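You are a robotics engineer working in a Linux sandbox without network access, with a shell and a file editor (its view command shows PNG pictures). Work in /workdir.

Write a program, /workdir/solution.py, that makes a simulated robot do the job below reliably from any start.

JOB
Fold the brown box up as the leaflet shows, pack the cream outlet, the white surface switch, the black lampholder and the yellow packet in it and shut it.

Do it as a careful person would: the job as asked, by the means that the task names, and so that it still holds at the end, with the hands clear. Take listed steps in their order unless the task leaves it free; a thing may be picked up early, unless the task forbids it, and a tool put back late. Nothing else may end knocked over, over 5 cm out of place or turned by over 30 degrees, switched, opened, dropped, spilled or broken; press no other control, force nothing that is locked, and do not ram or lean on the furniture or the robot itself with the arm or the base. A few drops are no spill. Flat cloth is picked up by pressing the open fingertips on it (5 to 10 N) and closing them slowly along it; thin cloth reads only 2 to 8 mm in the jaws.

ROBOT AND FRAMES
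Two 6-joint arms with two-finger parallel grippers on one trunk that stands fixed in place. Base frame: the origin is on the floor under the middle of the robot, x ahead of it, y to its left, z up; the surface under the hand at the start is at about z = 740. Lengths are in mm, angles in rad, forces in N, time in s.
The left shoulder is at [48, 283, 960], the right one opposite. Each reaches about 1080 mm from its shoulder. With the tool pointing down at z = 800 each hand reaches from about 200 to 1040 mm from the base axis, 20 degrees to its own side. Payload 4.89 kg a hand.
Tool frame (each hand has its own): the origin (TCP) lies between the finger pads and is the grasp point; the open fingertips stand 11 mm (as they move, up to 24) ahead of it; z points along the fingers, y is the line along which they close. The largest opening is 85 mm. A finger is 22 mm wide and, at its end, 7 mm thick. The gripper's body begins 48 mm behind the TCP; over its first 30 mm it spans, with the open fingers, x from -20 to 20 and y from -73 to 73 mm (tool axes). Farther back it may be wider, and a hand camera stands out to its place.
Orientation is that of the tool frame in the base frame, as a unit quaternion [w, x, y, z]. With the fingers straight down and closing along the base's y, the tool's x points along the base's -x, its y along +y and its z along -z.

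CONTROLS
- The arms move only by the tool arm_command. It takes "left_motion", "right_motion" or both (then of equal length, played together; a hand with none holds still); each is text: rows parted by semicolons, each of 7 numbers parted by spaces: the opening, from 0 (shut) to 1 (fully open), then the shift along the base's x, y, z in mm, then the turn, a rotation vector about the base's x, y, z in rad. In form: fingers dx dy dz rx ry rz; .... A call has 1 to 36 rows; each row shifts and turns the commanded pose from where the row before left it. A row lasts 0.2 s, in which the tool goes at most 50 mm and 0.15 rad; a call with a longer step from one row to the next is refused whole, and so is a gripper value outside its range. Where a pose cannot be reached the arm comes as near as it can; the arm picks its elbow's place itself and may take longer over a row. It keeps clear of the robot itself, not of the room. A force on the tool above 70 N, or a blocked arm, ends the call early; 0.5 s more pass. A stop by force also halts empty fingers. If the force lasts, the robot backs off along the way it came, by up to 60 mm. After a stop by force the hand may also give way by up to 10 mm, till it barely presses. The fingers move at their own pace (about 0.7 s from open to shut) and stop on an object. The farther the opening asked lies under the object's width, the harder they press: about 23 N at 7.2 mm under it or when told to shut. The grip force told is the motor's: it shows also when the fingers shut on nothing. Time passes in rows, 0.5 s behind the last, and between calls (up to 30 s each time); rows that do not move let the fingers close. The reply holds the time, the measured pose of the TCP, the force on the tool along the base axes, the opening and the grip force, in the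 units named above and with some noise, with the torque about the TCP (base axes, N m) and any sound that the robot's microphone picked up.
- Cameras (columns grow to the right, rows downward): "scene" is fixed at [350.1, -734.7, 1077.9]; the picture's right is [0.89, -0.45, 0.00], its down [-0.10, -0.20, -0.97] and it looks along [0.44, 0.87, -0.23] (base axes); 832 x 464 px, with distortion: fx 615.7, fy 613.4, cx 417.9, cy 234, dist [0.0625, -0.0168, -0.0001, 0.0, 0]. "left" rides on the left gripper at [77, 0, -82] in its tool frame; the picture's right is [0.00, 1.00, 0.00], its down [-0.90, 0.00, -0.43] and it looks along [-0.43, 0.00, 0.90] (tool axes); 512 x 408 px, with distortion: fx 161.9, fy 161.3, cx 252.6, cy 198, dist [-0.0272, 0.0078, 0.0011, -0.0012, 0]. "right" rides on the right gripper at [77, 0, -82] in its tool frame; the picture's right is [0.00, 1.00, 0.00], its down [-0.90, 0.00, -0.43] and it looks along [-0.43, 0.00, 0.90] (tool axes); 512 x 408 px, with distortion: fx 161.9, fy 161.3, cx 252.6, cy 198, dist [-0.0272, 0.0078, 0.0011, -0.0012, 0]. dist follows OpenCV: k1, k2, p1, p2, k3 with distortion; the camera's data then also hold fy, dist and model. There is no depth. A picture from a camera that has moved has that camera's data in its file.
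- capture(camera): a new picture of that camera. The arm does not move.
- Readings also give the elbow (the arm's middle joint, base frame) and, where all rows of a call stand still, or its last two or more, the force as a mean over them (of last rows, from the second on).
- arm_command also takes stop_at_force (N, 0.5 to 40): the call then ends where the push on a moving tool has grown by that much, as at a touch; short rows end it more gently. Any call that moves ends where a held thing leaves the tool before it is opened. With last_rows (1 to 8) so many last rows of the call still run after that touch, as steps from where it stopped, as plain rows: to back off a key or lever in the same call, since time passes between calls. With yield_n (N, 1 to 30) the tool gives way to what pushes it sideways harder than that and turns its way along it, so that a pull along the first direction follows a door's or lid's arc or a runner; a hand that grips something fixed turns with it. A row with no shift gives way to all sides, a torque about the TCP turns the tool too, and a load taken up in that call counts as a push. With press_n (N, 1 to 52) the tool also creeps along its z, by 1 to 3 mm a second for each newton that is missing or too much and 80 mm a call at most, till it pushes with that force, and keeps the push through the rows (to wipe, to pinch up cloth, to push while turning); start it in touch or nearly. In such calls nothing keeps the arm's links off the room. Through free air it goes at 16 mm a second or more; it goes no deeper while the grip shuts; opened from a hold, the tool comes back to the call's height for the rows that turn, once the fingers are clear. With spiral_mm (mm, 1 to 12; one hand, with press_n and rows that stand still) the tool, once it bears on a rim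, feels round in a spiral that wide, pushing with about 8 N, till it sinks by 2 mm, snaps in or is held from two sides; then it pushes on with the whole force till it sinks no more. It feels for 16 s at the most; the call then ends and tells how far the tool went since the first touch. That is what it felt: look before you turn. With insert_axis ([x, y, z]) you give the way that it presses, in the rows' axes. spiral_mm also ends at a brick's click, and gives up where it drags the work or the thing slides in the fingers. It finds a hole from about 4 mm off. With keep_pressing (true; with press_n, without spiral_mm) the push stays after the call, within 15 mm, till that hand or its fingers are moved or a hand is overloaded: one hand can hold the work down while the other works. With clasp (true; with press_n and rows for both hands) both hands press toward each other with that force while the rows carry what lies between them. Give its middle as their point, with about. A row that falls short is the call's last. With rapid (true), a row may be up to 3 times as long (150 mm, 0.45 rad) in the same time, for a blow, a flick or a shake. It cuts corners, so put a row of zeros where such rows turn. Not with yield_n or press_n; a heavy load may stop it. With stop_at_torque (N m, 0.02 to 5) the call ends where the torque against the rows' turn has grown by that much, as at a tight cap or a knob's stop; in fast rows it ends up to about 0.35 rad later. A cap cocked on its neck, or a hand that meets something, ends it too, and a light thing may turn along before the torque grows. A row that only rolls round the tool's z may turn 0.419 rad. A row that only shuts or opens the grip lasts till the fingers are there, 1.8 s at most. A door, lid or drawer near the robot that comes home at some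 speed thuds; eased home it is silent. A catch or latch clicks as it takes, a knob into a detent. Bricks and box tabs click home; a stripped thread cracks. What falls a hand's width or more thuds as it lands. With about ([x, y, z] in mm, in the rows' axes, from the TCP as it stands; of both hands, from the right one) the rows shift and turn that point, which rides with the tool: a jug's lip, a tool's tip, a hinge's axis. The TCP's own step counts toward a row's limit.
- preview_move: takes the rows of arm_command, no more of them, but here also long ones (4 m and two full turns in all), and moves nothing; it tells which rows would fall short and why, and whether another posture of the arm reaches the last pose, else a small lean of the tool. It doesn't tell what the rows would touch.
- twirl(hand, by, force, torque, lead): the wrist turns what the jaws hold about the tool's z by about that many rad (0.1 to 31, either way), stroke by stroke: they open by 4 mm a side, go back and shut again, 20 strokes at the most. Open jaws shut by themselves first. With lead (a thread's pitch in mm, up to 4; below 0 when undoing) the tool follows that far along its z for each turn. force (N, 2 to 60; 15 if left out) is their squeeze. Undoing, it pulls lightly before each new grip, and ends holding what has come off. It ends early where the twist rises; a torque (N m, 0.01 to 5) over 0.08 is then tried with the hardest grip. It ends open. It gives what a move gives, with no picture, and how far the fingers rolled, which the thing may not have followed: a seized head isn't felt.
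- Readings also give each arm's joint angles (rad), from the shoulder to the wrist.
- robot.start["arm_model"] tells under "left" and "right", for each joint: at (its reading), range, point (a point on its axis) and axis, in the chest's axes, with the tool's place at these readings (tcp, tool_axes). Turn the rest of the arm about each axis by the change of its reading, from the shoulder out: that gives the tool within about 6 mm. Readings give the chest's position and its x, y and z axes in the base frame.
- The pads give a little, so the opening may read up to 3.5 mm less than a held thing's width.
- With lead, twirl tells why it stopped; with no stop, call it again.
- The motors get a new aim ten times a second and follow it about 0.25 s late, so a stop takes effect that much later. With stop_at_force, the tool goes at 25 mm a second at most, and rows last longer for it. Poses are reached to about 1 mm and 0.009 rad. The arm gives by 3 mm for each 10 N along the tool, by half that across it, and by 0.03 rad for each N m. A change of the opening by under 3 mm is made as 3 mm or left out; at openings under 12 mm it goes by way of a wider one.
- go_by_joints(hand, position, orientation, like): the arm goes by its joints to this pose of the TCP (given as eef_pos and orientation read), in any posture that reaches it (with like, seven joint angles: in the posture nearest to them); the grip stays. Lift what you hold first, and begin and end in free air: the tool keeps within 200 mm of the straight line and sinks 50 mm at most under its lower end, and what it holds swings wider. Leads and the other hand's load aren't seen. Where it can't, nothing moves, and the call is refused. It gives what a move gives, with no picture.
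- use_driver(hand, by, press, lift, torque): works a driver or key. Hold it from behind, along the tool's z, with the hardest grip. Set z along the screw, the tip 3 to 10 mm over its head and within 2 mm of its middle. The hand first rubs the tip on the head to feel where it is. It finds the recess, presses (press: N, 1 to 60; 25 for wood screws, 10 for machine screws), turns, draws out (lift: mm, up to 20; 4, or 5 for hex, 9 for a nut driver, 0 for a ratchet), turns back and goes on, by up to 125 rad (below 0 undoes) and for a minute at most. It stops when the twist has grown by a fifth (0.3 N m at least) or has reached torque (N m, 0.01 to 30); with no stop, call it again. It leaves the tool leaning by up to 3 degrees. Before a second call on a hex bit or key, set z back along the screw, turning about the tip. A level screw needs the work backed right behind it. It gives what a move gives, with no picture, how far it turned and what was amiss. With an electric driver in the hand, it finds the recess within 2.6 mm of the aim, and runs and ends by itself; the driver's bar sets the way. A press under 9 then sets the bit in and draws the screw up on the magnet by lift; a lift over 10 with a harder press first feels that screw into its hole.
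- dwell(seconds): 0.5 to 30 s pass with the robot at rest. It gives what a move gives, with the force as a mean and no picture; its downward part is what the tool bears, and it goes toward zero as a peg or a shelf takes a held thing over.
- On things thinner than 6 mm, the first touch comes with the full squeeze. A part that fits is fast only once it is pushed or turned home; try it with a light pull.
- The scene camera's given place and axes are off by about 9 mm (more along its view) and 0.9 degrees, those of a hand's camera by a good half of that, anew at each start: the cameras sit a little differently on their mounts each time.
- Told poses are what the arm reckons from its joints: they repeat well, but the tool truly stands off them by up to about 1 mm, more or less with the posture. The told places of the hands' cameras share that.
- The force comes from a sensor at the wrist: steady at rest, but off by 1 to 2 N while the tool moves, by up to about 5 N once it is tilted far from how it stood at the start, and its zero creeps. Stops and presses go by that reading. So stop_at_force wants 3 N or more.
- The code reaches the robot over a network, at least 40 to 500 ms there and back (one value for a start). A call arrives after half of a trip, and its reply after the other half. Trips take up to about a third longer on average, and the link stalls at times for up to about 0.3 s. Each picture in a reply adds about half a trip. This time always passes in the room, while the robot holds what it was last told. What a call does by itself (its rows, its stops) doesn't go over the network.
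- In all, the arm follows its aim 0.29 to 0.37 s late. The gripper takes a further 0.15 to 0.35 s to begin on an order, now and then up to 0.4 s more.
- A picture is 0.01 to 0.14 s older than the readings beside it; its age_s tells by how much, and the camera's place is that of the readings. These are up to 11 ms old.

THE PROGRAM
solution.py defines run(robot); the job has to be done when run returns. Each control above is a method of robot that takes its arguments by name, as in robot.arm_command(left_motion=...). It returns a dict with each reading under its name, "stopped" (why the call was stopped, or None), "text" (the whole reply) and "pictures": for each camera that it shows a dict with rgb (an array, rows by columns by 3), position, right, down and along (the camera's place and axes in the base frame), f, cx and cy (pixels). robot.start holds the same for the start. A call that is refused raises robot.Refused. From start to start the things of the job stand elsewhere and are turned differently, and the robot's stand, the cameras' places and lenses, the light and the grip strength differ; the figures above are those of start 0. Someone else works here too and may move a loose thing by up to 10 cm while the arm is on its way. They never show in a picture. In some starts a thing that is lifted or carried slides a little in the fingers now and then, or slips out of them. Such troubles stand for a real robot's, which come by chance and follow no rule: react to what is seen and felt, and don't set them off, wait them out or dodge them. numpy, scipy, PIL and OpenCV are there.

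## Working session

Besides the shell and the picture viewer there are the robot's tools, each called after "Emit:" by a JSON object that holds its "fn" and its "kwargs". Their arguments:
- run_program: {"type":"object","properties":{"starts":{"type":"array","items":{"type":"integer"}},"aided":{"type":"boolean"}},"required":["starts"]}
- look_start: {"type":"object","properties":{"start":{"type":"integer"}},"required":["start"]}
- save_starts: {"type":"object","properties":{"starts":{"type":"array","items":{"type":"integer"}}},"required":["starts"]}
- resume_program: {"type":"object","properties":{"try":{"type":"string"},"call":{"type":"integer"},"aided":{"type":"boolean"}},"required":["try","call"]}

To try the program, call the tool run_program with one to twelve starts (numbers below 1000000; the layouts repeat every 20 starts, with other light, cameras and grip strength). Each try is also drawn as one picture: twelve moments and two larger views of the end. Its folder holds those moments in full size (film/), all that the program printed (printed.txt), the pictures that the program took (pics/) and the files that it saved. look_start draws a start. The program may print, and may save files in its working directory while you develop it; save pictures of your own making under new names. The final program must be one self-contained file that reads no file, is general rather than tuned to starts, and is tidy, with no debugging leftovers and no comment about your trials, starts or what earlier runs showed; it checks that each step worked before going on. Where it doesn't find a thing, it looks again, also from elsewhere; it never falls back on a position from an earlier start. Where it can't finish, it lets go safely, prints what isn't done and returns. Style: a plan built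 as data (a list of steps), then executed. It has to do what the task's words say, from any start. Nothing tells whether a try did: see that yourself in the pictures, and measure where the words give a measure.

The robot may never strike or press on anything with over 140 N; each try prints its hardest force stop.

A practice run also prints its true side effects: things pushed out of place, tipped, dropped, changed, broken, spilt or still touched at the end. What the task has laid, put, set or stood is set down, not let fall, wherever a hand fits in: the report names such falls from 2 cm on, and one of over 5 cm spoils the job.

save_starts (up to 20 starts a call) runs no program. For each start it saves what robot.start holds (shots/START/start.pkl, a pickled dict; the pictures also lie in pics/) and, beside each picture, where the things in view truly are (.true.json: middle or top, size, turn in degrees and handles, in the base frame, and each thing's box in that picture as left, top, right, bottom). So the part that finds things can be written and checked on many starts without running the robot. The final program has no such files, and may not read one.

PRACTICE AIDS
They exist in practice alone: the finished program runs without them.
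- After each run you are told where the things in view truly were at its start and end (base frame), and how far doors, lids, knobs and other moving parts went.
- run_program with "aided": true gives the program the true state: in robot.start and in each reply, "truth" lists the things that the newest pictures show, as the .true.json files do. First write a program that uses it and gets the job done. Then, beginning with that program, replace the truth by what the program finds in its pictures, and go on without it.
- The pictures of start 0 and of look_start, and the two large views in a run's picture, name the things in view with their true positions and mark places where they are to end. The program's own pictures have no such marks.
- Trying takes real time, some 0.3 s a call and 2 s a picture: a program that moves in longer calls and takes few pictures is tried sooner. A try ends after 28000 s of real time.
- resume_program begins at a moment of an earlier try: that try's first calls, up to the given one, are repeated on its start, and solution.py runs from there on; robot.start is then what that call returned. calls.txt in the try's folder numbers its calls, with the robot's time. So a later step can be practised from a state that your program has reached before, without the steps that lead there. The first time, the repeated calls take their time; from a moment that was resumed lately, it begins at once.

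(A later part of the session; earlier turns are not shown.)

```bash
cd /workdir && cat dev/e5.py dev/e3.py; nproc; free -g
```

```text
def FT(b,x,z,t,w,y=35): return b.pose([x+w/2*cos(t),y,z+w/2*sin(t)],ry(-t)@OUT['left'],w)
def BT(b,a,w,s,t):
    if a<=90: x,z=81.5+202.2*cos(a)+1.35,1.35+202.2*sin(a)-s
    else: r=152.9-s; x,z=81.5+r*cos(a)+1.35*sin(a),50.65+r*sin(a)-1.35*cos(a)
    return FT(b,x-w*cos(t),z-w*sin(t),t,w)
def pack(b):
    h='right'
    b.go('left',b.pose([50,250,200],DOWN,85))
    for n,xy,zt in [('cream outlet',(-22,32),14),('white surface switch',(-28,-40),12),('black lampholder',(43,30),14),('yellow packet',(35,-38),9)]:
        t=b.T[n]; c=np.array(t['centre']); w=t['size'][0]; yaw=(t['yaw']+90+90)%180-90; R=rz(yaw)@DOWN
        P=lambda z,w:(np.array([c[0],c[1],750+z+tipz(w)]),R,w)
        b.go(h,[P(90,w+16),P(zt,w+16)]); b.dwell(); f0=b.f(h)
        b.go(h,P(zt,w-3),hold=5); b.go(h,P(70,w-3)); b.dwell(); print(n,'weight',b.f(h)-f0,b.last[h+'_grip_width'],b.last[h+'_grasp_force'])
        b.go(h,[b.pose([*xy,62+zt],DOWN,w-3),b.pose([*xy,10+zt],DOWN,w-3)],step=25)
        b.go(h,b.pose([*xy,zt-2],DOWN,w-3),step=2,stop_at_force=3); b.say(h,'down')
        b.go(h,b.here(h,w=w+8),hold=4); up(b,h); b.cap(h); locate(b)
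def shut(b):
    h='left'; HR=ry(-30)@DOWN
    b.go(h,BT(b,42,76,-80,-15))
    b.go('right',b.pose([-100,-45,110],HR,50)); b.go('right',b.pose([-80,-45,64],HR,50))
    b.go('right',b.pose([-80,-45,45],HR,50),step=2,stop_at_force=5)
    b.go('right',b.here('right'),hold=5,press_n=20,keep_pressing=True,insert_axis=[0,0,-1]); b.say('right','hold')
    b.go(h,[BT(b,33,76,-80,-15),BT(b,33,76,0,-15)],step=15); b.cap('scene'); b.say(h,'behind')
    b.go(h,[BT(b,a,76,12,-15) for a in range(40,91,5)],step=10); b.cap('scene'); b.say(h,'90')
    P=lambda a,w=76,t=-15:BT(b,a,w,min(35,12+(a-90)*.6),t)
    b.go(h,[P(a) for a in range(95,126,5)],step=10); b.cap('scene'); b.say(h,'125')
    b.go(h,[P(a) for a in (128,131,134,137)],step=3,stop_at_force=6); b.cap('scene'); b.say(h,'137')
    b.go(h,[P(137,w) for w in (68,60,53)],hold=2); b.cap('scene'); b.say(h,'trap')
    b.sync(['right']); b.go('right',b.here('right',[-15,0,15])); b.sync(['right']); SR=rx(25)@DOWN
    b.go('right',[b.pose([-110,-170,110],HR,40),b.pose([120,-170,110],SR,40),b.pose([120,-100,70],SR,40),b.pose([120,5,30],SR,40)])
    b.go('right',b.pose([93.9,5,30],SR,40),step=5); b.cap('scene'); b.say('right','backstop')
    b.go(h,[P(a,w,g+a-180) for a,w,g in [(141,52,30),(145,49,33),(149,46,37),(153,43,41),(156,42,42)]],step=3,turn=0.05); b.cap('scene'); b.say(h,'squeezed')
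    for k in [(-67,62,25,42),(-68,58,20,42),(-76,57,10,42),(-76,54,0,42),(-76,50,0,42)]:
        b.go(h,FT(b,*k),step=3,turn=0.05,stop_at_force=10); b.cap('scene'); b.say(h,str(k))
    b.dwell(10); b.sync()
    b.go('right',b.here('right',[15,0,0]),step=3); b.say('right','backstop off')
    for dz in (5,10,30):
        b.go(h,b.here(h,[0,0,dz]),step=2); b.dwell(1); b.cap('scene'); b.say(h)
    b.go('right',b.here('right',[0,0,100]))
    b.dwell(30); b.cap('scene'); b.say(h); b.dwell(30); b.cap('scene'); b.say(h)
def run(robot):
    b=Bot(robot); b.show=['B','lid','Lw','Rw','flap']; b.cap('scene'); b.cap('right'); locate(b,True)
    pack(b); shut(b)
def run(robot):
    b=Bot(robot); b.show=['B','lid','Lw','Rw','flap']; locate(b); b.cap('scene'); locate(b,True)
    b.go('right',b.pose([60,-150,110],OUT['right'])); b.go('left',b.pose([300,100,90],OUT['left'])); b.go('left',lp(b,'left',[345,40,90],DOWN))
    hold2(b,'right',(165,-45))
    flapfold(b,'left',(283.6,35),(1,0),41.2,DOWN,172)
    b.go('left',b.pose([260,150,90],DOWN)); b.go('left',b.pose([225,150,90],OUT['left']))
    flapfold(b,'left',(225,87.5),(0,1),40.5,OUT['left'],PEAK)
    up(b,'right'); b.go('right',lp(b,'right',[195,-150,90],OUT['right']))
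    hold2(b,'left',(215,45),OUT['left'],w=50)
    flapfold(b,'right',(195,-87.5),(0,-1),40.5,OUT['right'],PEAK)
    up(b,'left'); b.go('right',b.pose([30,-120,100],OUT['right'])); b.cap('scene')
    raise_back(b); close1(b); close2(b)
PEAK=134
2
               total        used        free      shared  buff/cache   available
Mem:               3           0           3           0           0           3
Swap:              0           0           0
```

```bash
cd /workdir && ls runs/043_start0 | head -50 | tr '\n' ' '; ls runs/043_start0/pics | wc -l; tail -3 runs/043_start0/calls.txt | cut -c1-300; wc -l runs/043_start0/calls.txt; grep -n -A32 "^\[4\]" runs/043_start0/trace.txt | cut -c1-200
```

```text
calls.txt film film.png look0036.pkl look0057.pkl look0068.pkl look0089.pkl look0101.pkl look0111.pkl look0121.pkl look0149.pkl look0160.pkl look0188.pkl look0199.pkl look0238.pkl look0248.pkl look0265.pkl look0275.pkl look0303.pkl look0314.pkl look0331.pkl look0343.pkl look0353.pkl look0374.pkl look0385.pkl look0402.pkl look0413.pkl look0423.pkl look0440.pkl look0450.pkl look0471.pkl look0481.pkl look0502.pkl pics printed.txt solution.py state0.pkl state1.pkl state2.pkl state3.pkl state4.pkl state5.pkl state6.pkl state7.pkl trace.txt 194
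502 1030.3 s capture
503 1032.8 s arm_command
504 1034.4 s arm_command
504 runs/043_start0/calls.txt
166:[4] call 189 390s margin 18
167-190 392s  l(-6,120,130.0 r-0 l0,0 w0) f[0,0,0] r(-6,-120,129.8 r-0 l0,-0 w0) f[0,0,-1]  
168-191 394s  l(55,120,129.5 r-0 l0,-0 w0) f[0,0,0] r(55,-120,130.9 r0 l-0,0 w0) f[0,0,0]  
169-192 399s  l(-204,120,130.0 r-0 l-0,-0 w0) f[1,0,0] r(46,-119,129.2 r135 l0,0 w30) f[0,0,0]  
170-193 401s  l(-204,18,130.0 r-0 l0,-0 w0) f[1,1,0] r(44,-30,129.9 r135 l0,0 w30) f[0,0,0]  
171-194 402s  r(45,-30,64.9 r135 l-0,-0 w30) f[0,0,0]  
172-195 405s stop_at_force r(45,-30,13.2 r135 l-0,-0 w30) f[0,0,0]  
173-196 408s stop_at_force r(46,-30,3.1 r135 l-0,-0 w30) f[0,0,1]  STOP
174-197 410s press_n insert_axis keep_pressing r(46,-29,2.2 r135 l0,0 w33) f[-4,-4,36]  
175-  199 at [593.4 240.7  -9. ] moved [-0.5 -0.1 -0.2] err [-0.2  0.1  0.1]  c0.000 0s
176-200 413s  l(-203,19,64.2 r0 l-0,-0 w0) f[0,0,0]  
177-201 416s stop_at_force l(-203,19,8.2 r0 l-0,-0 w0) f[0,0,0]  
178-202 418s stop_at_force l(-203,18,-5.4 r0 l-0,-0 w0) f[1,0,0]  
179-203 420s press_n insert_axis l(-195,19,-6.4 r0 l0,-0 w0) f[-1,1,1]  
180-204 423s press_n insert_axis l(-183,18,41.8 r0 l0,-0 w0) f[-3,1,-1] F19 T9 I8 
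181-205 424s  l(-194,19,42.3 r-0 l-0,-0 w0) f[1,0,0] F2 
182-206 426s  l(-200,17,-5.1 r0 l-0,0 w0) f[1,0,1]  
183-207 434s  l(-83,18,64.5 r0 l-0,0 w0) f[-2,0,2] F60 T80 I12 
184-208 436s  l(-54,18,56.2 r0 l-0,0 w0) f[-2,0,3] F88 T77 I10 Ls84 Rs84 Lf115 Rf115 
185-209 442s seconds l(-54,18,56.1 r0 l-0,0 w0) f[-1,0,3] r(48,-28,2.2 r135 l-0,-0 w32) f[-2,-3,34]  
186-210 444s  l(-161,18,101.2 r0 l-0,0 w0) f[1,0,0] F49 T43 I3 Ls81 Rs81 Lf87 Rf87 
187-211 448s  l(-150,31,107.5 r-90 l-20,-0 w42) f[0,0,0]  
188-212 449s  l(-150,30,61.5 r-90 l-20,-0 w42) f[0,1,1]  
189-213 458s  l(-62,30,22.6 r-90 l-0,-0 w48) f[1,1,7] F90 T97 I34 Ls90 Rs90 Lf90 Rf90 
190-214 459s  l(-67,29,22.6 r-90 l0,0 w37) f[-1,0,8] I60 
191-215 461s  l(-66,29,18.3 r-90 l-0,0 w39) f[1,0,11]  
192-216 463s  l(-65,29,12.7 r-90 l-1,-0 w43) f[6,1,14]  
193-217 470s  l(-66,29,12.3 r-90 l-1,0 w43) f[16,0,11] I62 
194-218 476s  l(-66,29,13.9 r-90 l-1,0 w41) f[19,-2,14]  
195-219 478s  l(-68,29,17.8 r-90 l-2,0 w38) f[0,1,5]  STOP
196-220 479s  l(-67,29,14.9 r-90 l-2,0 w40) f[23,-3,17]  
197-221 485s  l(-71,29,15.2 r-90 l-2,0 w44) f[23,-4,18]  
198-222 489s  l(-69,29,14.5 r-90 l-2,0 w42) f[22,-4,16]  
```

```bash
cd /workdir && cat dev/t5.py; cat runs/023_start0/printed.txt | cut -c1-220 | head -40
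```

```text
import sys,time,pickle,json,glob,os; sys.path.insert(0,'dev'); from truth import *
exec(''.join(open(f).read() for f in sorted(glob.glob('src/*.py'))))
np.set_printoptions(precision=0,suppress=True,linewidth=200)
def synth(s):
    T=start_truth(s); r=Room.__new__(Room); cells=grid(*map(np.arange,r.SHAPE))*r.CELL+r.CORNER
    fp=T.get('white face plate'); 
    xe,yl=(fp['centre'][0]-320,fp['centre'][1]+1255) if fp else XY[s]
    T.setdefault('card box leaflet',dict(centre=[xe+483,yl-930],yaw=-96))
    N=['cream outlet','white surface switch','black lampholder','yellow packet']
    T.setdefault('small black board',dict(centre=np.mean([T[n]['centre'] for n in N],0),yaw=T[N[0]]['yaw']))
    def rect(t,sz): return np.max(abs(lay(cells-t['centre'][:2],(0,0,-t['yaw'])))-sz,1)
    tall=(rect(T['card box leaflet'],np.array([210,96.5]))<2)|((cells[:,0]>xe+420)&(cells[:,1]>yl-385))|(cells[:,0]>xe+770)|((cells[:,1]>yl-20)&(cells[:,0]>xe+30))
    tall=np.maximum.accumulate(tall.reshape(r.SHAPE),0); bd=rect(T['small black board'],BOARD).reshape(r.SHAPE)<0
    r.gaps={n:(distance_transform_edt(~t)-distance_transform_edt(t))*4 for n,t in (('tall',tall),('any',tall|bd))}; r.edge=xe+5
    t=T['brown box']; return r,dict(x=t['centre'][0],y=t['centre'][1],heading=wrap(t['yaw']+90)),(xe,yl)
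XY={1:(270,610),2:(420,710),3:(470,810),4:(270,660),5:(370,760),6:(320,760),7:(270,760),8:(420,660),9:(420,660),10:(470,760),12:(370,610),13:(420,810),14:(270,660),15:(470,660),17:(370,760),18:(370,710),19:(420,710)}
if __name__=='__main__':
  ST={}
  for s in map(int,sys.argv[1:]) if sys.argv[1:] else range(20):
    r,box,xy=synth(s); out=f'{s} {xy} {place_of(box)}:'; t=time.time()
    for i,step in enumerate(PLAN):
        m=r.step_margin(step,box,place_of(box))
        if m<=0:
            g,served=r.station(PLAN[i:],box); legs=0; worst=99
            while effort(place_of(box),g)>1 and legs<12:
                p=r.next_place(box,g); worst=min(worst,r.card_margin(box,np.linspace(place_of(box),p,8)[1:]).min()); box.update(zip(PLACE,p)); legs+=1
            out+=f' |{i}:{g} n{len(served)} legs{legs}({worst:.0f})'; m=r.step_margin(step,box,place_of(box))
        ST[s,i]=place_of(box).tolist(); out+=f' {m:.0f}'; box=folded(box,step)
    print(out,'%.0fs'%(time.time()-t))
  json.dump([[*k,v] for k,v in ST.items()],open('my/stations.json','w'))
box [575.8 219.2] -1.1
e -2.6225778738768213
 220s l [-183.   31.   44.] [-4.5  0.   0.2] w0 F=16 T=13 I=12 Ls=82 Rs=81 Lf=89 Rf=90 Lb=88 Rb=88 [ 1. -0.  1.] y0 t0
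(22, 35, 13) 222s l [-161.   30.   63.] [-3.4 -0.3  0. ] w0 F=18 T=36 I=14 Ls=82 Rs=81 Lf=89 Rf=90 Lb=88 Rb=88 [1. 1. 1.] y0 t0
(28, 60, 13) 224s l [-131.   30.   70.] [-3.   0.6  0.6] w0 F=22 T=64 I=13 Ls=82 Rs=81 Lf=89 Rf=90 Lb=88 Rb=88 [1. 1. 1.] y0 t0
(40, 65, 13) 226s l [-111.   30.   74.] [-2.7  0.2  0.7] w0 F=33 T=73 I=12 Ls=82 Rs=81 Lf=89 Rf=90 Lb=88 Rb=88 [1. 1. 1.] y0 t0
(55, 65, 13) 227s l [-91.  30.  76.] [-2.5 -1.1  1.4] w0 F=47 T=76 I=11 Ls=82 Rs=81 Lf=89 Rf=90 Lb=88 Rb=88 [1. 1. 1.] y0 t0
(70, 65, 13) 229s l [-70.  30.  73.] [-1.7 -0.   1.8] w0 F=63 T=78 I=10 Ls=82 Rs=81 Lf=89 Rf=90 Lb=88 Rb=88 [1. 1. 1.] y0 t0
(80, 65, 13) 230s l [-57.  29.  67.] [-1.3 -0.8  2. ] w0 F=73 T=80 I=9 Ls=82 Rs=81 Lf=91 Rf=93 Lb=88 Rb=88 [1. 1. 1.] y0 t0
 239s l [-161.   29.  101.] [0.3 0.  0. ] w0 F=39 T=46 Ls=82 Rs=81 Lf=89 Rf=90 Lb=88 Rb=88 [2. 1. 1.] y0 t0
 243s l [-151.   30.   63.] [-0.4  0.2  1.9] w42 F=25 T=63 I=4 Ls=82 Rs=81 Lf=89 Rf=90 Lb=88 Rb=88 [2. 1. 1.] y0 t0
(-145, 52, 25) 244s l [-127.   30.   61.] [-1.3 -0.1  1.4] w42 F=45 T=62 I=4 Ls=82 Rs=81 Lf=89 Rf=90 Lb=88 Rb=88 [2. 1. 1.] y0 t0
(-125, 48, 30) 246s l [-107.   30.   59.] [-1.5  1.7  2.2] w42 F=58 T=67 I=4 Ls=82 Rs=81 Lf=89 Rf=90 Lb=88 Rb=88 [2. 1. 1.] y0 t0
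(-100, 44, 30) 248s l [-83.  30.  54.] [-2.2 -0.7  2.2] w42 F=77 T=71 I=5 Ls=82 Rs=81 Lf=89 Rf=90 Lb=88 Rb=88 [2. 1. 1.] y0 t0
(-88, 40, 30) 250s l [-71.  30.  51.] [-1.8  0.4  2.4] w42 F=87 T=70 I=5 Ls=83 Rs=82 Lf=100 Rf=102 Lb=88 Rb=88 [2. 1. 1.] y0 t0
(-84, 32, 30) 251s l [-66.  30.  45.] [-0.4 -0.7  6.4] w43 F=91 T=73 I=8 Ls=85 Rs=85 Lf=106 Rf=108 Lb=88 Rb=88 [2. 1. 1.] y0 t0
(-84, 24, 25) 253s l [-64.  30.  40.] [-2.8  0.1 17.5] w45 F=91 T=74 I=22 Ls=88 Rs=88 Lf=106 Rf=108 Lb=88 Rb=88 [2. 1. 1.] y0 t0
(-84, 20, 12) 255s l [-63.  30.  26.] [1.3 0.4 4.3] w44 F=89 T=91 I=40 Ls=89 Rs=89 Lf=91 Rf=91 Lb=88 Rb=88 [2. 1. 1.] y0 t0
(-84, 20, 0) 257s l [-62.  30.  20.] [2.7 0.1 1.3] w43 F=88 T=93 I=41 Ls=89 Rs=89 Lf=90 Rf=90 Lb=88 Rb=88 [2. 1. 1.] y0 t0
(-84, 20, 0, 32) 258s l [-67.  31.  20.] [4.6 1.1 1.2] w33 F=88 T=96 I=47 Ls=90 Rs=90 Lf=90 Rf=90 Lb=88 Rb=88 [2. 1. 1.] y0 t0
(-84, 20, 0, 22) 260s l [-72.  30.  20.] [ 5.8 -0.9  1. ] w23 F=89 T=97 I=61 Ls=90 Rs=90 Lf=90 Rf=90 Lb=88 Rb=88 [2. 1. 1.] y0 t0
(-84, 20, 0, 15) 261s l [-72.  30.  21.] [13.3  0.4  1.2] w20 F=89 T=96 I=63 Ls=90 Rs=90 Lf=90 Rf=90 Lb=88 Rb=88 [1. 1. 1.] y0 t0
(-84, 20, 0, 10) 263s l [-73.  30.  21.] [16.1 -1.3  0. ] w20 F=89 T=93 I=67 Ls=90 Rs=90 Lf=90 Rf=90 Lb=88 Rb=88 [1. 1. 1.] y0 t0
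 266s l [-80.  30.  88.] [ 0.5 -0.2 -0.6] w22 F=51 T=56 I=38 Ls=82 Rs=81 Lf=89 Rf=89 Lb=88 Rb=88 [0. 1. 1.] y0 t0
```

```bash
cd /workdir && sed -n 198,330p runs/043_start0/trace.txt | cut -c1-170 | grep -v "z130\|,130\.\|,129\."; grep -n -A60 "^\[4\]" runs/041_start2/trace.txt | cut -c1-170 | sed -n 12,50p; cat runs/024_start0/solution.py | tail -12; cut -c1-150 runs/024_start0/printed.txt | head -20
```

```text
222 489s  l(-69,29,14.5 r-90 l-2,0 w42) f[22,-4,16]  
223 491s  l(-89,31,65.6 r-90 l2,-0 w22) f[0,0,0] F57 T61 I38 Ls81 Rs81 Lf87 Rf87 
224 492s  l(-79,29,75.6 r-90 l0,0 w22) f[0,0,0] F51 T57 I36 
225 494s  l(-77,30,74.5 r-90 l0,0 w0) f[0,0,0] F41 
226 495s stop_at_force l(-76,30,62.3 r-90 l-0,0 w0) f[1,0,2] F34 T66 I40 
227 497s stop_at_force l(-77,30,51.4 r-90 l-0,0 w0) f[1,1,2] F26 T75 I47 STOP
228 499s press_n insert_axis l(-76,28,29.3 r-90 l-0,0 w0) f[1,-6,3] F8 T89 I54 Lf85 
230 502s  r(46,-29,91.0 r135 l0,-0 w29) f[0,0,0]  STOP
  238 at [592.3 241.4  -7.9] moved [-1.1  0.8  1.1] err [-0.7 -1.   0.1] Rs89/81 Ls89/81 F23/25 T81/57 I13/36 c0.000 4s
243 528s  r(46,-31,64.8 r135 l-0,-0 w30) f[0,0,0]  
244 531s stop_at_force r(44,-30,12.9 r135 l-0,-0 w30) f[0,0,0]  
245 533s stop_at_force r(44,-29,3.1 r135 l-0,-0 w30) f[0,0,0]  STOP
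246 536s press_n insert_axis keep_pressing r(45,-29,2.3 r135 l-0,0 w32) f[-3,-5,35]  
  248 at [592.6 242.7  -8.2] moved [ 0.3  1.2 -0.3] err [-0.4  0.3 -0.2] Rs89/81 Ls89/81 T81/57 I13/36 c0.000 0s
249 537s  l(-203,18,65.1 r0 l0,0 w0) f[0,0,1]  
250 540s stop_at_force l(-204,18,8.8 r0 l0,0 w0) f[0,0,1]  
251 543s stop_at_force l(-203,18,-4.5 r0 l0,0 w0) f[0,0,1]  
252 544s press_n insert_axis l(-196,18,-5.2 r0 l0,0 w0) f[0,0,0]  
253 547s press_n insert_axis l(-154,18,44.2 r0 l0,0 w0) f[0,0,1]  
254 549s  l(-165,19,43.9 r-0 l0,0 w0) f[1,0,0]  
255 551s  l(-201,17,-4.7 r0 l-0,0 w0) f[1,0,1]  
257 555s  r(45,-30,90.7 r136 l-0,-0 w29) f[0,1,0]  STOP
  265 at [593.7 242.4  -7.8] moved [ 1.1 -0.3  0.4] err [ 0.5 -0.2  0.2] Rs89/81 Ls89/81 F25/25 T67/57 I25/36 c0.000 4s
270 582s  r(45,-31,64.4 r135 l0,0 w30) f[0,1,0]  
271 585s stop_at_force r(45,-30,12.6 r135 l0,0 w30) f[0,0,0]  
272 587s stop_at_force r(46,-30,3.1 r135 l0,0 w30) f[0,1,1]  STOP
273 589s press_n insert_axis keep_pressing r(46,-29,2.1 r135 l0,0 w33) f[-3,-5,35]  
  275 at [592.7 243.1  -8. ] moved [-1.   0.7 -0.2] err [-0.7  0.3 -0. ] Rs89/81 Ls89/81 T67/57 I25/36 c0.000 0s
276 594s  l(-150,30,107.1 r-90 l-20,-0 w42) f[0,0,1]  
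277 596s  l(-150,30,61.6 r-90 l-20,0 w42) f[0,0,1]  
278 604s  l(-63,30,22.2 r-90 l-0,0 w46) f[-4,-1,6] F91 T87 I52 Ls89 Rs89 Lf93 Rf93 
279 606s  l(-67,31,20.0 r-90 l-0,-0 w31) f[0,-1,2] F89 T92 Lf90 Rf90 STOP
280 607s  l(-67,31,20.0 r-90 l-0,-0 w32) f[0,1,1]  
281 608s  l(-68,30,14.8 r-90 l-0,-0 w31) f[2,0,3] I57 
282 610s  l(-69,30,7.6 r-90 l-0,-0 w31) f[1,0,3] T94 I61 
283 612s  l(-70,30,7.4 r-90 l-0,0 w25) f[6,-1,1] T96 I64 
284 614s  l(-72,30,7.5 r-90 l-1,0 w22) f[9,0,1] T85 I80 
285 616s  l(-75,30,7.8 r-90 l-1,-0 w15) f[10,0,1] T72 I101 
286 618s  l(-78,30,7.8 r-90 l-0,0 w10) f[11,0,1] I109 
287 621s  l(-79,30,6.8 r-90 l0,0 w22) f[0,0,1] T77 I102 
288 623s  l(-78,29,75.1 r-90 l-0,0 w22) f[0,0,0]  
289 625s  l(-77,30,75.1 r-90 l-0,0 w0) f[1,0,0]  
290 626s stop_at_force l(-77,30,62.2 r-90 l0,-0 w0) f[0,0,1]  
291 628s stop_at_force l(-78,30,52.7 r-90 l0,-0 w0) f[0,0,1] T81 I98 STOP
  291> heard: click, click
292 630s press_n insert_axis l(-76,30,51.5 r-90 l-0,-0 w0) f[-2,0,28] F90 T89 I90 
293 632s  l(-77,30,118.0 r-90 l0,-0 w0) f[0,0,0]  
295 634s  r(47,-30,90.7 r135 l0,0 w30) f[0,0,-1]  STOP
  303 at [593.1 244.1  -7.4] moved [0.4 1.  0.6] err [-0.8  0.1  0.2] F91/89 T39/89 I145/90 c0.000 4s
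[5] call 304 650s margin 16
309 660s  r(0,-45,64.5 r90 l0,0 w50) f[0,0,0]  
310 662s stop_at_force r(0,-45,12.8 r90 l0,0 w50) f[0,0,0]  
311 665s stop_at_force r(0,-45,3.1 r90 l0,0 w50) f[0,0,1]  STOP
312 667s press_n insert_axis keep_pressing r(1,-45,1.4 r90 l0,-0 w54) f[-5,-9,36]  
  314 at [593.9 244.4  -7.5] moved [ 0.9  0.4 -0. ] err [0.1 0.4 0.2]  c0.000 0s
315 670s  l(345,46,64.1 r0 l-6,0 w0) f[0,0,1]  
316 673s stop_at_force l(344,45,7.4 r0 l-4,0 w0) f[0,0,1]  
317 675s stop_at_force l(343,46,1.0 r0 l-4,0 w0) f[0,0,2]  STOP
318 677s press_n insert_axis l(342,46,1.0 r0 l-4,0 w0) f[1,0,1]  
319 683s press_n insert_axis l(301,45,34.0 r0 l-3,1 w0) f[0,0,1]  
320 685s  l(313,45,34.0 r-0 l-0,-0 w0) f[0,0,1]  
321 687s  l(347,45,2.7 r-0 l-4,0 w0) f[0,0,0]  
323 690s  r(0,-45,67.7 r90 l-0,-0 w48) f[0,0,-1]  STOP
  331 at [593.1 245.1  -7.3] moved [-0.9  0.6  0.2] err [-1.   0.1  0.4] B-2/-0 lid2 c0.000 2s
[6] call 332 702s margin -0
333 706s  r(-0,-279,230.6 r-0 l-0,0 w0) f[0,1,0]  
335 709s  l(-0,0,65.1 r-0 l0,-0 w85) f[0,0,1]  
336 712s stop_at_force l(-0,-0,12.2 r0 l0,0 w85) f[0,0,1]  
337 714s stop_at_force l(0,0,2.8 r0 l0,0 w85) f[1,0,2]  STOP
338 716s press_n insert_axis l(0,0,2.6 r0 l0,0 w86) f[-2,0,9]  
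339 717s press_n l(0,1,2.7 r1 l-0,-0 w86) f[1,2,8]  
340 718s  l(-0,0,126.5 r0 l0,0 w85) f[0,0,0]  
342 721s  l(40,-0,170.1 r0 l-0,0 w85) f[0,0,0]  
  343 at [592.  240.9  -8.3] moved [3.4 4.6 2. ] err [0.2 0.7 0.1]  c0.000 0s
344 724s  l(37,120,170.2 r-2 l-0,0 w85) f[0,0,0] r(37,-282,231.3 r8 l-0,0 w0) f[0,0,0]  
348 733s  r(165,-46,65.0 r90 l-5,-6 w60) f[0,0,0]  
349 736s stop_at_force r(165,-45,12.2 r90 l-4,-5 w60) f[0,0,0]  
350 738s stop_at_force r(166,-44,6.3 r90 l-4,-5 w60) f[-1,0,1]  STOP
351 740s press_n insert_axis keep_pressing r(163,-43,-0.1 r90 l-4,-5 w68) f[-12,-5,33]  
  353 at [594.3 240.5  -8.3] moved [ 2.3 -0.4  0. ] err [-1.  -0.4  0.5]  c0.000 0s
354 743s  l(344,36,64.0 r-0 l-6,0 w0) f[0,0,1]  
355 746s stop_at_force l(344,35,7.8 r0 l-5,1 w0) f[0,0,0]  
356 748s stop_at_force l(344,35,0.9 r0 l-5,0 w0) f[0,0,1]  STOP
357 750s press_n insert_axis l(336,35,1.5 r-0 l-5,0 w0) f[5,-1,1]  
358 752s press_n insert_axis l(329,35,17.7 r0 l-3,0 w0) f[0,-1,0] fl6 
359 753s  l(341,35,17.3 r0 l-4,0 w0) f[0,0,0]  
360 755s  l(340,35,2.5 r0 l-4,0 w0) f[0,0,1]  
361 758s  l(322,35,29.3 r0 l-0,-0 w0) f[6,0,1] fl49 
362 760s  l(282,35,29.8 r0 l-0,-0 w0) f[4,0,1] fl116 
363 772s seconds l(282,35,29.7 r0 l-0,-0 w0) f[4,0,1] r(161,-42,-0.4 r90 l-5,-5 w68) f[-11,-4,34]  
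364 775s  l(323,36,20.5 r0 l-0,0 w0) f[0,0,1] fl69 
366 778s  r(163,-45,54.9 r90 l-5,-6 w61) f[-1,0,-1]  STOP
204-  225 at [543.  154.6   2.7] moved [15.1  5.3  3.1] err [-0.8 -0.8 -0.2]  c0.000 0s
205-226 509s  l(25,120,169.5 r-3 l-0,0 w85) f[-1,-1,0] r(-19,-282,229.9 r-3 l-0,0 w0) f[0,0,0]  
206-227 511s  l(20,120,130.5 r0 l0,-0 w0) f[-1,-2,1] r(19,-120,130.1 r0 l0,0 w0) f[-1,0,0]  
207-228 516s  l(-203,120,130.0 r0 l0,-0 w0) f[-1,-1,1] r(45,-121,129.8 r135 l0,0 w30) f[0,0,0]  
208-229 518s  l(-204,29,130.5 r-0 l-0,-0 w0) f[-1,-1,1] r(45,-30,130.4 r135 l0,-0 w30) f[0,0,0]  
209-230 519s  r(45,-30,64.8 r135 l-0,0 w30) f[0,0,0]  
210-231 522s stop_at_force r(45,-30,13.0 r135 l0,-0 w30) f[0,0,0]  
211-232 524s stop_at_force r(45,-30,2.8 r135 l0,-0 w30) f[0,0,0]  STOP
212-233 526s press_n insert_axis keep_pressing r(46,-30,2.0 r135 l0,0 w33) f[-6,-2,34]  
213-  235 at [543.  154.7   2.9] moved [-0.1  0.1  0.1] err [-1.2 -0.9 -0. ] Ls74/80 Rb78/88 c0.000 0s
214-236 528s  l(-204,30,64.8 r-0 l-0,0 w0) f[-1,-1,1]  
215-237 531s stop_at_force l(-204,30,8.5 r-0 l-0,0 w0) f[-1,-1,1]  
216-238 533s stop_at_force l(-204,29,-4.8 r-0 l-0,0 w0) f[-1,0,1]  
217-239 537s stop_at_force l(-194,29,-5.0 r-0 l-0,0 w0) f[0,0,1]  STOP
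218-240 545s  l(-91,30,75.1 r-0 l0,-0 w0) f[-2,-2,2] F49 T74 I11 
219-241 548s  l(-53,30,66.0 r-0 l-0,-0 w0) f[-2,-1,4] F79 I9 Lf98 Rf100 
220-242 553s seconds l(-53,30,66.2 r-0 l-0,-0 w0) f[-1,0,4] r(46,-29,2.1 r134 l-0,-0 w32) f[-2,-3,33]  
221-243 556s  l(-161,31,101.2 r-0 l-0,-0 w0) f[0,-2,1] F43 T42 Lf92 Rf89 
222-244 560s  l(-150,29,107.5 r-90 l-20,0 w42) f[0,-1,1]  
223-245 562s  l(-150,30,61.8 r-90 l-20,-0 w42) f[0,-1,2]  
224-246 570s  l(-61,30,22.7 r-90 l0,0 w47) f[0,-2,6] F89 T97 I38 Ls90 Rs90 
225-247 572s  l(-65,30,21.7 r-90 l0,0 w34) f[1,-1,5] I55 Lf90 
226-248 572s  l(-66,30,18.4 r-90 l-0,-0 w32) f[0,0,4] I50 STOP
227-249 574s  l(-68,30,15.2 r-90 l-0,0 w32) f[2,-1,3] I54 
228-250 576s  l(-68,30,8.3 r-90 l0,0 w30) f[1,-2,3] I60 
229-251 578s  l(-68,30,7.7 r-90 l-1,0 w25) f[4,-1,0] I64 STOP
230-252 579s  l(-69,30,7.7 r-90 l-0,0 w26) f[10,-2,0]  
231-253 582s  l(-71,30,8.2 r-90 l-1,0 w20) f[13,-2,3] T84 I81 
232-254 584s  l(-74,30,8.3 r-90 l-1,0 w14) f[14,-2,3] T72 I102 Ls88 Rs88 
233-255 586s  l(-77,30,8.6 r-90 l-0,0 w9) f[13,0,3] I108 
234-256 589s  l(-80,30,7.1 r-90 l0,0 w22) f[0,-1,1] T77 I102 
235-257 590s  l(-79,29,74.7 r-90 l0,0 w22) f[0,0,1]  
236-258 592s  l(-77,30,74.7 r-90 l0,0 w0) f[-1,-1,0]  
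237-259 594s stop_at_force l(-78,30,62.8 r-90 l-0,0 w0) f[-1,-1,1]  
238-260 596s stop_at_force l(-77,31,52.8 r-90 l-0,0 w0) f[0,-2,2] T81 I98 STOP
239-  260> heard: click, click
240-261 598s press_n insert_axis l(-75,31,51.6 r-90 l-0,0 w0) f[-6,2,28] T88 I92 
241-262 599s  l(-77,30,119.1 r-90 l-0,0 w0) f[-1,-1,0]  
242-263 600s  l(-76,31,129.9 r-90 l-0,0 w0) f[-1,-1,0]  
    b.go(h,[b.pose([0,s*125,90],OUT[h]),b.pose([0,s*125,35],OUT[h])]); b.go(h,b.pose([0,s*101,35],OUT[h]),step=8,hold=2); b.say(h,'nudge')
    b.go(h,b.pose([0,s*125,35],OUT[h]),step=8); b.say(h); up(b,h)
def run(robot):
    b=Bot(robot); locate(b); b.cap('scene'); locate(b,True); h='left'; w=42; y=30
    b.go('right',b.here('right'),hold=3,press_n=35,keep_pressing=True)
    R=lambda t:ry(-t)@OUT[h]
    O=lambda x,z,t,w=w:b.pose([x+w/2*cos(t),y,z+w/2*sin(t)],R(t),w)
    b.say(h)
    for p in [(-84,14,0,32),(-84,7,0,30),(-84,7,0,24),(-84,7,0,18),(-84,7,0,12),(-84,7,0,6),(-82,7,0,0)]:
        b.go(h,O(*p),step=8,turn=0.07,hold=4); b.say(h,str(p)); print(b.last['left_grasp_force'])
    b.cap('scene'); b.cap('right'); b.cap('left')
    b.go(h,O(-90,7,0,22),hold=3); up(b,h); b.say(h); b.cap('scene'); b.cap('right'); b.cap('left')
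box [577.6 220.4] -1.1
 261s l [-69.  29.  20.] [4.5 1.3 1. ] w33 F=88 T=96 I=47 Ls=90 Rs=90 Lf=90 Rf=90 Lb=88 Rb=88 [ 0. -0.  1.] y0 t0
(-84, 14, 0, 32) 263s l [-69.  30.  14.] [ 1.9 -0.2  3. ] w33 F=88 T=97 I=52 Ls=90 Rs=90 Lf=90 Rf=90 Lb=88 Rb=88 [ 0. -0.  1.] y0 t0
1.2
(-84, 7, 0, 30) 265s l [-70.  30.   8.] [ 2.4 -0.3  3.5] w30 F=89 T=97 I=59 Ls=90 Rs=90 Lf=90 Rf=90 Lb=88 Rb=88 [ 0. -0.  1.] y0 t0
1.3
(-84, 7, 0, 24) 267s l [-71.  30.   7.] [ 9.3 -0.6 -0.2] w26 F=89 T=97 I=62 Ls=90 Rs=90 Lf=90 Rf=90 Lb=88 Rb=88 [ 0. -0.  1.] y0 t0
4.3
(-84, 7, 0, 18) 268s l [-73.  30.   7.] [ 9.7 -1.8  0. ] w22 F=89 T=85 I=79 Ls=90 Rs=90 Lf=90 Rf=90 Lb=88 Rb=88 [-1. -0.  1.] y0 t0
10.5
(-84, 7, 0, 12) 270s l [-75.  30.   7.] [10.1 -0.6  0.1] w16 F=89 T=74 I=96 Ls=89 Rs=89 Lf=90 Rf=90 Lb=88 Rb=88 [-1. -0.  1.] y0 t0
11.6
(-84, 7, 0, 6) 272s l [-79.  30.   8.] [10.5 -1.   2. ] w10 F=90 T=72 I=108 Ls=89 Rs=89 Lf=90 Rf=90 Lb=88 Rb=88 [-1.  1.  1.] y0 t0
11.6
(-82, 7, 0, 0) 274s l [-79.  30.   8.] [10.3 -1.1  1.6] w10 F=90 T=72 I=108 Ls=89 Rs=89 Lf=90 Rf=90 Lb=88 Rb=88 [-1.  1.  1.] y0 t0
11.5
 277s l [-81.  30.  91.] [ 0.2 -0.4 -0.2] w22 F=90 T=78 I=101 Ls=89 Rs=89 Lf=90 Rf=90 Lb=88 Rb=88 [-1.  1.  1.] y0 t0
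```

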